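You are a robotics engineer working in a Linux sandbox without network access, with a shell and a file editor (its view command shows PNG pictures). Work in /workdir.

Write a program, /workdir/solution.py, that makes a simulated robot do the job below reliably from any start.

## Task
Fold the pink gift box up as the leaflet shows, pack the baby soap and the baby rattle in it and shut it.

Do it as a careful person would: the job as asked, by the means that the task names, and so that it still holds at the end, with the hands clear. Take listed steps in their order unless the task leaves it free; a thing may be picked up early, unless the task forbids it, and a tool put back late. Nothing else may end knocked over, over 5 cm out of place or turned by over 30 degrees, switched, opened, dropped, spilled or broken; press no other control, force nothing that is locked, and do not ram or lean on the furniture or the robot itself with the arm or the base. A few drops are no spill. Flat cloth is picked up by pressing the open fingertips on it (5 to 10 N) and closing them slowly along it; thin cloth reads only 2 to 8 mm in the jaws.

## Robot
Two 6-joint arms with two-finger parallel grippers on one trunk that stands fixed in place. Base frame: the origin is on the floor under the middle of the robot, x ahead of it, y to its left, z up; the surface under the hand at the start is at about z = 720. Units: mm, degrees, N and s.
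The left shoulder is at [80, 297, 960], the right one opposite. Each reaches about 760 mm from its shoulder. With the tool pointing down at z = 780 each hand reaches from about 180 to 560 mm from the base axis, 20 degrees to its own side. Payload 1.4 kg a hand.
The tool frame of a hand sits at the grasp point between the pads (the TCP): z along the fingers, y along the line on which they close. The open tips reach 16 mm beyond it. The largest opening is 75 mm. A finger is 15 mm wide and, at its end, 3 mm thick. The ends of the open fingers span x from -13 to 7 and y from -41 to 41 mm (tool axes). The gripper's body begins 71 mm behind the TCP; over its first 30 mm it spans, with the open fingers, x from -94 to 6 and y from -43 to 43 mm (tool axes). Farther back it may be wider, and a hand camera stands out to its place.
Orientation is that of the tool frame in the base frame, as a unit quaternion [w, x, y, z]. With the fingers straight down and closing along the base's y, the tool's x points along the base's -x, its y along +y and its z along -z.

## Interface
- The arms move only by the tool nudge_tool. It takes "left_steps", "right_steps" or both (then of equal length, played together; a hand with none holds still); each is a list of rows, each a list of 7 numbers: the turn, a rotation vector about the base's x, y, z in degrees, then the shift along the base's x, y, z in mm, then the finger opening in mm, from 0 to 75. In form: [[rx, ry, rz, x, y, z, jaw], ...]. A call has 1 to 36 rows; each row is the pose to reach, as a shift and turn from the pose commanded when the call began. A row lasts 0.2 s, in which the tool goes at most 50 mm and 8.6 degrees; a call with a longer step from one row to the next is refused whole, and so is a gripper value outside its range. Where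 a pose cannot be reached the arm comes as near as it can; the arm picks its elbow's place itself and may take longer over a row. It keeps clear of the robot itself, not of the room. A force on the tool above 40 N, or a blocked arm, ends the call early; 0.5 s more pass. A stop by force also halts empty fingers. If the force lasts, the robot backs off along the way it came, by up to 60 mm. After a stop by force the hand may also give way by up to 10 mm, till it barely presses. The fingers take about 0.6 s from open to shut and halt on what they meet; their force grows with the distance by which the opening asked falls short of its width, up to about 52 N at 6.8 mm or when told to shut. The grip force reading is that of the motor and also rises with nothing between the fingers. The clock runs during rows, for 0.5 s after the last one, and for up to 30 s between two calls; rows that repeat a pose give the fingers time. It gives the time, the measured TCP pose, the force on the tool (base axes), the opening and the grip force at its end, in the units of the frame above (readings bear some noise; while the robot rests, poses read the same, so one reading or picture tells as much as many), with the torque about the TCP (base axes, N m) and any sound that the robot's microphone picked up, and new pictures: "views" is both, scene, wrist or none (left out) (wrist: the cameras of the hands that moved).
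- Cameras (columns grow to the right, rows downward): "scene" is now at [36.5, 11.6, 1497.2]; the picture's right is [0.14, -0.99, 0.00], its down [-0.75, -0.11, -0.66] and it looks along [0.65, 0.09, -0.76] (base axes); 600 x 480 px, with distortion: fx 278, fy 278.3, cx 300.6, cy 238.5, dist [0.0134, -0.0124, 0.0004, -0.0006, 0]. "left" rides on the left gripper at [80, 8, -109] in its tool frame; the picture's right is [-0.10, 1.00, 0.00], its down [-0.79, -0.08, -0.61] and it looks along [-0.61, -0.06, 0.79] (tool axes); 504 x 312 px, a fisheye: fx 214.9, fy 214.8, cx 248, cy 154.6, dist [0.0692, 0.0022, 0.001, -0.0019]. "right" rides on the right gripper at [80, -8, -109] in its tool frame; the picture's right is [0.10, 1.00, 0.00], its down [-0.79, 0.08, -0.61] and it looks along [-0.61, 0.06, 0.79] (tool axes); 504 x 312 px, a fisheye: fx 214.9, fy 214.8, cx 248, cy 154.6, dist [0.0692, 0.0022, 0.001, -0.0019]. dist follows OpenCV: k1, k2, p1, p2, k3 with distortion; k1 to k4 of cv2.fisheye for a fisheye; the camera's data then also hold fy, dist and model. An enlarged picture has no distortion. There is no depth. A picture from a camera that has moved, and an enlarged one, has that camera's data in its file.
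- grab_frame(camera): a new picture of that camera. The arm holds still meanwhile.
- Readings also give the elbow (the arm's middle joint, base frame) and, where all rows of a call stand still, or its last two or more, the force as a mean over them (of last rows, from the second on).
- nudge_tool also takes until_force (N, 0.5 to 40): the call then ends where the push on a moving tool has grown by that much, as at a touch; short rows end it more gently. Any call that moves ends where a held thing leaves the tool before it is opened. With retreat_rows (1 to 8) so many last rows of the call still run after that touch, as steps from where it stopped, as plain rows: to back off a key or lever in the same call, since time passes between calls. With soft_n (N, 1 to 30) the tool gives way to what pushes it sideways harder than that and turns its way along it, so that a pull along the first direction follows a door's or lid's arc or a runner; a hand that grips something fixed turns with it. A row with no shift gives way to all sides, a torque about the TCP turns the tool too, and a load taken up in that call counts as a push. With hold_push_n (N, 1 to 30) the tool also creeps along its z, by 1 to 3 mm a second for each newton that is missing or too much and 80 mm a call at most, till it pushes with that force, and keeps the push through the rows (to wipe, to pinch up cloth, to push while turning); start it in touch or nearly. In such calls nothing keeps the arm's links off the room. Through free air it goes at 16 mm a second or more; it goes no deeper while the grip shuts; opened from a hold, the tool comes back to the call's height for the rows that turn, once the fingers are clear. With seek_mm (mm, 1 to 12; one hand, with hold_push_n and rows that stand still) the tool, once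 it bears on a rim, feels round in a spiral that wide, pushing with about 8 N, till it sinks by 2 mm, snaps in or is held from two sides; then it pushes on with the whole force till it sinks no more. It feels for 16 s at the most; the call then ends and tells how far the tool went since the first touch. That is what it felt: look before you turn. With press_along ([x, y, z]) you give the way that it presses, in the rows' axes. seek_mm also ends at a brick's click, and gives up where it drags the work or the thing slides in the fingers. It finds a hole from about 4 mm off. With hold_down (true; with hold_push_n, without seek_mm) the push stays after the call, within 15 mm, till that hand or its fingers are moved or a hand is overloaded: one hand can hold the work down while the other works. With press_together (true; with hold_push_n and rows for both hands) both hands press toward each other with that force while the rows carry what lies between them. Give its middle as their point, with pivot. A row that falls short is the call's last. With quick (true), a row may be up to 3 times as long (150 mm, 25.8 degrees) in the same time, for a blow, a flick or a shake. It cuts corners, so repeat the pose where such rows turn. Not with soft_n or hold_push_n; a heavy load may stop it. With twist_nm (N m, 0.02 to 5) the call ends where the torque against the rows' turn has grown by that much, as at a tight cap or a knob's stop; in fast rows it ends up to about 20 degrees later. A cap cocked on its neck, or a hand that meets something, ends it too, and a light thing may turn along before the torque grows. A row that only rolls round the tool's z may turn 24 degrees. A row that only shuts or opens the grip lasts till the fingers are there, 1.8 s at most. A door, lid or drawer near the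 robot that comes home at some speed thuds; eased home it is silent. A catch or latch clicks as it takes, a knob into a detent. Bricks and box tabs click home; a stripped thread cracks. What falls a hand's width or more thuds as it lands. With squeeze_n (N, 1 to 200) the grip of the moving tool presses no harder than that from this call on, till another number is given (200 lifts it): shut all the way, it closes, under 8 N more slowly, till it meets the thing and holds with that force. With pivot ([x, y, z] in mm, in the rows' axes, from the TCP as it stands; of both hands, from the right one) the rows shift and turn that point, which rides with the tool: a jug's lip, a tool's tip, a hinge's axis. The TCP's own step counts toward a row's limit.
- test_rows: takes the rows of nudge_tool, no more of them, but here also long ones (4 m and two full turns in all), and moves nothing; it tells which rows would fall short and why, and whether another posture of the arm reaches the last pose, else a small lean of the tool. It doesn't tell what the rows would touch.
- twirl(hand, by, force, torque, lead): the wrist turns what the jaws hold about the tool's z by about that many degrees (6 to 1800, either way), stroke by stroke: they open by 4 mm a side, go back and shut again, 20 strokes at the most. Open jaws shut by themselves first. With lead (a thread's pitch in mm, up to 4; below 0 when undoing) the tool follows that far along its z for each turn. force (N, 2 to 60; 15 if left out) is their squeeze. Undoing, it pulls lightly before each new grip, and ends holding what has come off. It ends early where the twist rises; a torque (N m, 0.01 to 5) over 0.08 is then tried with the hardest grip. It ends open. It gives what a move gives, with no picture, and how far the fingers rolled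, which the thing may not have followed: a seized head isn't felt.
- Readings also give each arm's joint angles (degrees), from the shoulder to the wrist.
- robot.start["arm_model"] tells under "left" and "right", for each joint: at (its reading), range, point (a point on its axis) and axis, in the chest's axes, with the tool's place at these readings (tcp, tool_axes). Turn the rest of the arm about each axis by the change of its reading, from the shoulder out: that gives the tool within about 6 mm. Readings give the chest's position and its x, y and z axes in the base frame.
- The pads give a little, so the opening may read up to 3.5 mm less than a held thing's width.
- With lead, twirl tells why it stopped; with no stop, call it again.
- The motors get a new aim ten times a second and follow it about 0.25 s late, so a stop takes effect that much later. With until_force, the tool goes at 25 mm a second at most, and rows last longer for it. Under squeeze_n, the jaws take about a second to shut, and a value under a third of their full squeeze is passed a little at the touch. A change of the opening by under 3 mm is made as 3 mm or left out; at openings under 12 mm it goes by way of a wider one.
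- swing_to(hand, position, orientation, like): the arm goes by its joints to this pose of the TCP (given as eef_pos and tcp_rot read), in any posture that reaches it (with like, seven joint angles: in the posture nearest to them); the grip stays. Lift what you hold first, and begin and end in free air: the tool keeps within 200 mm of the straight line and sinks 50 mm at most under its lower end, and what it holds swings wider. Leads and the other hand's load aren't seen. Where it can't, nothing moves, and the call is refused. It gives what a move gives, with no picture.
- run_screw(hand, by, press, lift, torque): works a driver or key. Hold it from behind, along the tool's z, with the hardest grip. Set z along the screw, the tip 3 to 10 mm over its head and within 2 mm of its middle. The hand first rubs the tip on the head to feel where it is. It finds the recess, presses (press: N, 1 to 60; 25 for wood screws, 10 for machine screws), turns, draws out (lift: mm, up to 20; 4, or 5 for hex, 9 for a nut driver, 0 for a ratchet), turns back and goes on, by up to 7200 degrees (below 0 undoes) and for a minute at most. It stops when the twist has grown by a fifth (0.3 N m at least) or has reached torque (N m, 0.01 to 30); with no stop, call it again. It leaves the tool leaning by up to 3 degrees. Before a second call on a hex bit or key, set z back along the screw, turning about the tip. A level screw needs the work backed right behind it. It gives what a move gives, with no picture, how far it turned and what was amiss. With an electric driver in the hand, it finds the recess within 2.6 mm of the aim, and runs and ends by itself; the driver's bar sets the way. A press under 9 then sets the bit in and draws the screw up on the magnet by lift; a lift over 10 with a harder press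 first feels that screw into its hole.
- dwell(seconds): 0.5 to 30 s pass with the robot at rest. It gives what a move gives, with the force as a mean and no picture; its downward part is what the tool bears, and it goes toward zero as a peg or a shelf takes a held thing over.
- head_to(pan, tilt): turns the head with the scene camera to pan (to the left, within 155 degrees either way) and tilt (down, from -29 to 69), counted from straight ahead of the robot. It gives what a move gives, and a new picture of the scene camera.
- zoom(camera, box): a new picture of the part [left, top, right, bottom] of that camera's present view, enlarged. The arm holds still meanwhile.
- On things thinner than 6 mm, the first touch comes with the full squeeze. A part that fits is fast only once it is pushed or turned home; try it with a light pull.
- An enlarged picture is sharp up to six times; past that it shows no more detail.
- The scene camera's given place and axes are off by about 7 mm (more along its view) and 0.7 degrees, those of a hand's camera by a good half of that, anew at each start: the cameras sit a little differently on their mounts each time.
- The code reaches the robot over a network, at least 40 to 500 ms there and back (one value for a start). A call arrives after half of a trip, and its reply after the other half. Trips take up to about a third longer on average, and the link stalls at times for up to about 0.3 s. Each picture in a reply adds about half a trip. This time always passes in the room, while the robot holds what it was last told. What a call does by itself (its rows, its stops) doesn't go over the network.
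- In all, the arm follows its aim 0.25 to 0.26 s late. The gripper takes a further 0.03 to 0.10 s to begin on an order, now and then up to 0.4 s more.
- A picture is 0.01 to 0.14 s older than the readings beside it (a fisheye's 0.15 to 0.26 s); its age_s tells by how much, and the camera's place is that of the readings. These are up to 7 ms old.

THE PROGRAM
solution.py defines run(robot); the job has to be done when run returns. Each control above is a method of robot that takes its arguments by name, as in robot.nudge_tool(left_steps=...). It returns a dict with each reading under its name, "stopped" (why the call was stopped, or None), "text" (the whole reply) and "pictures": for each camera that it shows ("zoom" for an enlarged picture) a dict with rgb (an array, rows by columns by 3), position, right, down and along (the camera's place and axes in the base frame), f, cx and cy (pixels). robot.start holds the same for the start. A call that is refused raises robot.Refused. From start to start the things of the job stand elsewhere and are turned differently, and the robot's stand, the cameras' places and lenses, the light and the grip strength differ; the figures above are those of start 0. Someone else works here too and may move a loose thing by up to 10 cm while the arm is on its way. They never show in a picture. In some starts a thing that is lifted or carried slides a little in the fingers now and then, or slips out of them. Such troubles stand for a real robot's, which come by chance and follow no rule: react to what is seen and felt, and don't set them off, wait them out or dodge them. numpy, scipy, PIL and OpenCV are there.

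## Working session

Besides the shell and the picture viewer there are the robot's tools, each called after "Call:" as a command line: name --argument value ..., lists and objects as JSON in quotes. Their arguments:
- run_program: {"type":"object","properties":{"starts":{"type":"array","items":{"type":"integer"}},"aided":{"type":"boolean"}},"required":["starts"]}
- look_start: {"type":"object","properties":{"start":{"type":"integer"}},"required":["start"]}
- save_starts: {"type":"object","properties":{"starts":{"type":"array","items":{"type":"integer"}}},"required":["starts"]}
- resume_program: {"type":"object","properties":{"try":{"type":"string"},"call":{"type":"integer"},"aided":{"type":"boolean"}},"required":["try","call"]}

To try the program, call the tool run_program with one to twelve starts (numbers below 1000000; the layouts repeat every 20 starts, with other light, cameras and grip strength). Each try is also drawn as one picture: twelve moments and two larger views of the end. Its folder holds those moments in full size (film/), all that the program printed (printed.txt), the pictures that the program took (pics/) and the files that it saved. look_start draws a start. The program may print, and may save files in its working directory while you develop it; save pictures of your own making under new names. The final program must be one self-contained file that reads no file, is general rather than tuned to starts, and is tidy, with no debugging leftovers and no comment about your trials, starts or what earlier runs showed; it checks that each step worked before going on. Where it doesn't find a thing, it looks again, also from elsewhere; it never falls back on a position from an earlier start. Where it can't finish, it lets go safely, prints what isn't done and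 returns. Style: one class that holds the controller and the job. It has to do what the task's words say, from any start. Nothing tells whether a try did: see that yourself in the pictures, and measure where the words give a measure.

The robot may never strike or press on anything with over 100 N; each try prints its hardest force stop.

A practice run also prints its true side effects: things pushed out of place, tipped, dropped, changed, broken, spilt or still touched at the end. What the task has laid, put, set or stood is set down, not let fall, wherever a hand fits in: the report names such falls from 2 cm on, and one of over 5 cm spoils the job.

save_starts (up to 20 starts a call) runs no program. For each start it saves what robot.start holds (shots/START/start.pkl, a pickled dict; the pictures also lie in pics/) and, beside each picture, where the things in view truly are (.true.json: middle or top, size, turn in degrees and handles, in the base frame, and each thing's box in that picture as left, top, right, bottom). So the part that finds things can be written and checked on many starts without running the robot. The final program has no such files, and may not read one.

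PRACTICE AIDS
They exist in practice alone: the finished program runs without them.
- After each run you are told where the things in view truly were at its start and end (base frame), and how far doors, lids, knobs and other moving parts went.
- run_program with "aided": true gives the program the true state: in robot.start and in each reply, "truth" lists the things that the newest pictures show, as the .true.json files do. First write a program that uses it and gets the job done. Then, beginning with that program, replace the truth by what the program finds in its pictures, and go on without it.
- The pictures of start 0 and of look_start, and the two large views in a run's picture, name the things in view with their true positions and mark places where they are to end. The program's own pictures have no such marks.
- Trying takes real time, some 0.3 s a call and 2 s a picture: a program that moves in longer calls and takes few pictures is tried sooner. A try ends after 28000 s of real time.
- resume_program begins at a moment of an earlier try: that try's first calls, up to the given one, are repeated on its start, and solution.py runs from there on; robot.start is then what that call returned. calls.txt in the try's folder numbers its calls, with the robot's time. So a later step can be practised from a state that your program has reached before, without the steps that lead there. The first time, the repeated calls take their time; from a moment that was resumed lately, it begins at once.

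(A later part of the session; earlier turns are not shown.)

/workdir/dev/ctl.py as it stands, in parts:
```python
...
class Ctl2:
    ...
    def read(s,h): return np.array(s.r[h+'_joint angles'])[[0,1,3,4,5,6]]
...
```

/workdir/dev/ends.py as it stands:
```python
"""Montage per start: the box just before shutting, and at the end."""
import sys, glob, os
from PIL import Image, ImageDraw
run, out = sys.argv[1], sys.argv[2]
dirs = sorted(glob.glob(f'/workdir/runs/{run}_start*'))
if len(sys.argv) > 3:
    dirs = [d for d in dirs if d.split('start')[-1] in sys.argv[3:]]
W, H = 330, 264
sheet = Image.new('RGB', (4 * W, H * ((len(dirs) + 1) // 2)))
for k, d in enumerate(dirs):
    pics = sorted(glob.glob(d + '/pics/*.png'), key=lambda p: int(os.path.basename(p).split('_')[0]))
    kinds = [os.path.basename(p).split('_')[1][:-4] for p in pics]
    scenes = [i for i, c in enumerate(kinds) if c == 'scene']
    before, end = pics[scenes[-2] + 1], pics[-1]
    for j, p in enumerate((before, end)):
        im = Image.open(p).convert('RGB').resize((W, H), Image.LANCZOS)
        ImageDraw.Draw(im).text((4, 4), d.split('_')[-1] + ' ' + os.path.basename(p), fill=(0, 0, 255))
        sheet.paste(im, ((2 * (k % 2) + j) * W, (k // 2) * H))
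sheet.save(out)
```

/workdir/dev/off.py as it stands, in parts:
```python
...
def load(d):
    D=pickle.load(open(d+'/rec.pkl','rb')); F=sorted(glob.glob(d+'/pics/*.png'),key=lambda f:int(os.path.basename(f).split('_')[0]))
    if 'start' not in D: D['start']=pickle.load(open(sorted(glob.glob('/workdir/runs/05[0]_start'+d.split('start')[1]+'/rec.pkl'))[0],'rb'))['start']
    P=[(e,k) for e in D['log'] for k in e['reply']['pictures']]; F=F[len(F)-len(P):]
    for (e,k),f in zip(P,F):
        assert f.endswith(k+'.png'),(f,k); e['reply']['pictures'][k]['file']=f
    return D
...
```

```bash
cd /workdir; python3 dev/ends.py 077 pics/e77.png; sed -n '40,75p' runs/077_start199/calls.txt | tr '\n' ';'; ls runs/077_start199/pics | grep png | sed -n '28,50p' | tr '\n' ' '; cmp solution.py runs/077_start199/solution.py && echo same
```

```text
40 55.6 s zoom;41 56.0 s grab_frame;42 59.4 s nudge_tool;43 60.6 s zoom;44 61.2 s zoom;45 68.3 s nudge_tool;46 70.5 s nudge_tool;47 71.8 s dwell;48 72.0 s grab_frame;49 73.8 s nudge_tool;50 75.4 s nudge_tool;51 77.0 s nudge_tool;52 78.6 s nudge_tool;53 80.0 s nudge_tool;54 83.3 s nudge_tool;55 84.9 s nudge_tool;56 86.5 s nudge_tool;57 87.7 s nudge_tool;58 90.7 s nudge_tool;59 93.2 s nudge_tool;60 94.8 s nudge_tool;61 97.0 s nudge_tool;62 99.0 s nudge_tool;63 100.6 s nudge_tool;64 101.6 s swing_to;65 106.4 s nudge_tool;66 107.3 s swing_to;67 108.3 s nudge_tool;68 108.6 s zoom;69 109.1 s zoom;70 115.7 s nudge_tool;71 118.1 s nudge_tool;72 119.3 s dwell;73 119.6 s grab_frame;74 121.4 s nudge_tool;75 123.0 s nudge_tool;091_left.png 114_zoom.png 115_zoom.png 118_zoom.png 121_zoom.png 122_left.png 137_zoom.png 140_zoom.png 141_left.png 147_zoom.png 148_right.png 166_zoom.png 170_zoom.png 171_left.png 176_zoom.png 177_right.png 195_zoom.png 199_zoom.png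 200_left.png 203_left.png 206_left.png 210_left.png 213_left.png same
```

View /workdir/pics/e77.png

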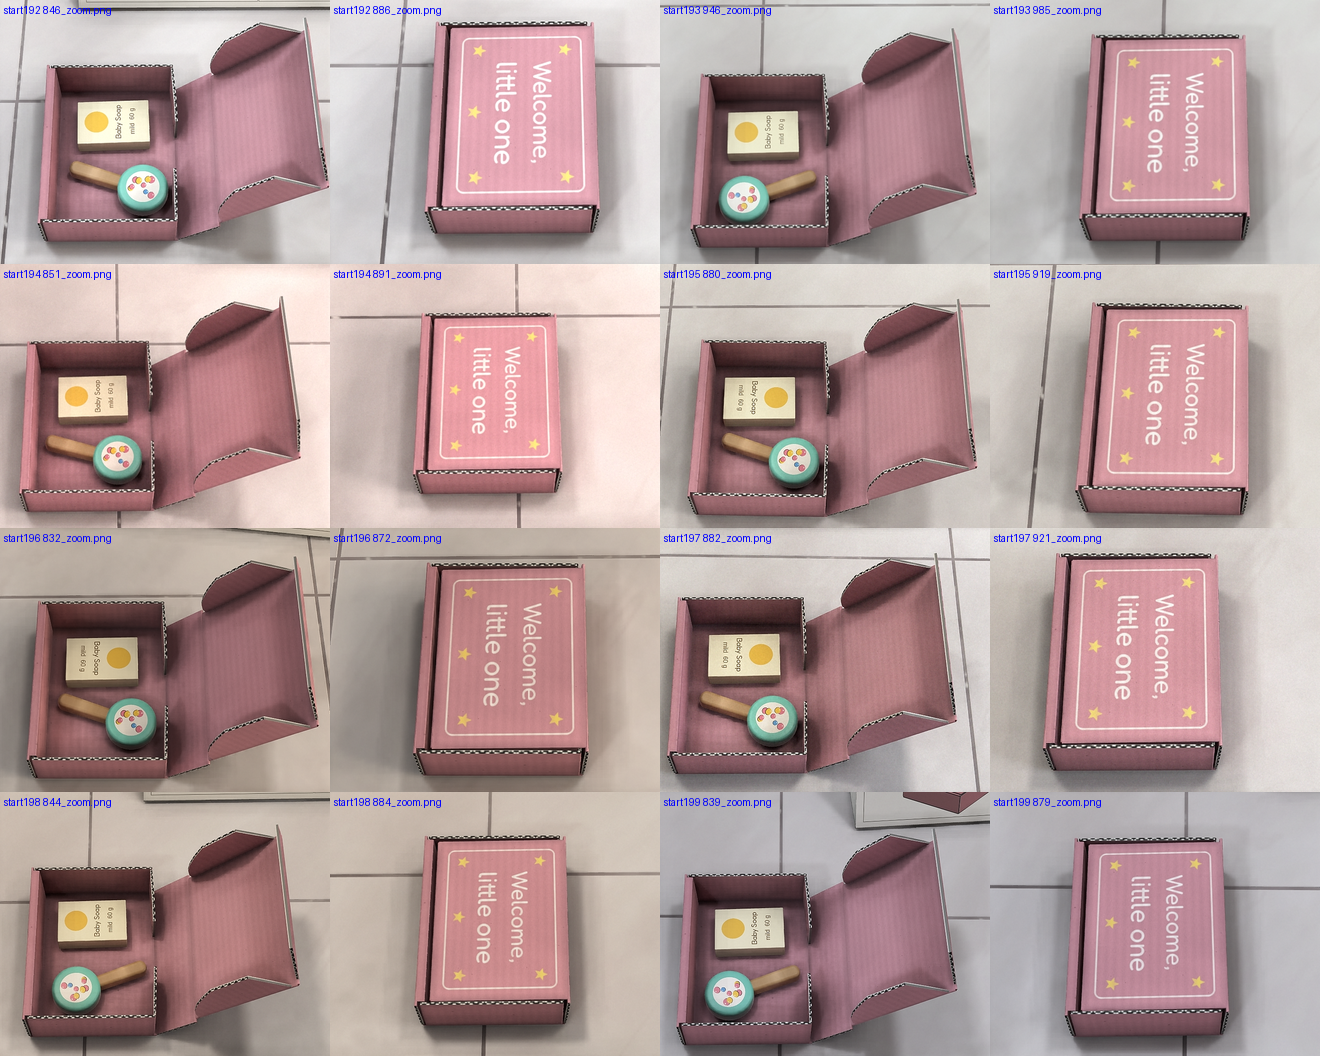

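```bash
cd /workdir && grep -l "folded, packed and shut" runs/07[67]_*/printed.txt | wc -l; grep -H Trouble runs/07[67]_*/printed.txt | sed 's/runs.07._//; s/.printed.txt:Trouble in the step//; s/; the commanded.*//; s/ (the readings.*//'; python3 - <<'E'
import glob,pickle,os
un=[]
for d in sorted(glob.glob('runs/*_start*')):
    p=d+'/rec.pkl'
    if os.path.exists(p):
        try: r=pickle.load(open(p,'rb'))
        except Exception: continue
        if 'start' in r and not r['start'].get('truth'): un.append(d)
    elif os.path.exists(d+'/printed.txt') and int(d[5:8])>=60: un.append(d)
from collections import Counter
print(Counter(d[5:8] for d in un))
print([d[5:] for d in un if 'folded, packed and shut' not in open(d+'/printed.txt').read()])
E
awk 'length>120' solution.py | wc -l; grep -c "^class " solution.py; grep -n -i "start [0-9]\|trial\|debug\|TODO" solution.py
```

```text
20
start180 "lock the front wall": stopped in row 3 (right hand): the force on the tool passed its limit at 40 N
start184 "pack the things": the baby rattle is not between the fingers
start187 "make room": stopped in row 2 (left hand): the held thing left the tool
start187 "make room": the baby soap is not between the fingers
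start189 "fold up the sides": stopped in row 1 (left hand): the force on the tool passed its limit at 40 N
start193 "fold up the sides": stopped in row 4 (left hand): the force on the tool passed its limit at 40 N
start193 "pack the things": the baby soap is not between the fingers
start194 "pack the things": the baby soap is not between the fingers
start199 "make room": stopped in row 8 (left hand): the held thing left the tool
Counter({'066': 12, '067': 12, '070': 12, '073': 12, '076': 12, '077': 8})
['067_start127', '073_start154']
0
1
598:        todo = [{name: steps[min(k, len(steps) - 1)] for name, steps in aims.items()}
601:        while todo:
602:            rows = self.short_rows(todo)
604:            todo, stopped = rows[36:], self.reply['stopped']
616:            todo = [{**{hand.name: hand.aim for hand in self.hands}, **aim} for aim in rows[row - 1:]]
```

```bash
cd /workdir && ls -la solution.py && cat src/*.py | cmp - solution.py && echo "same as build" && python3 -m py_compile solution.py && echo compiles && grep -c '^class ' solution.py && wc -l solution.py && grep -nE "open\(|np\.load|imread|pickle|truth|imwrite" solution.py; ls -d */ | tail -20
```

```text
-rw-r--r-- 1 agent agent 91495 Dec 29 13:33 solution.py
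same as build
compiles
1
1794 solution.py
__pycache__/
dev/
pics/
runs/
shots/
src/
start0/
```

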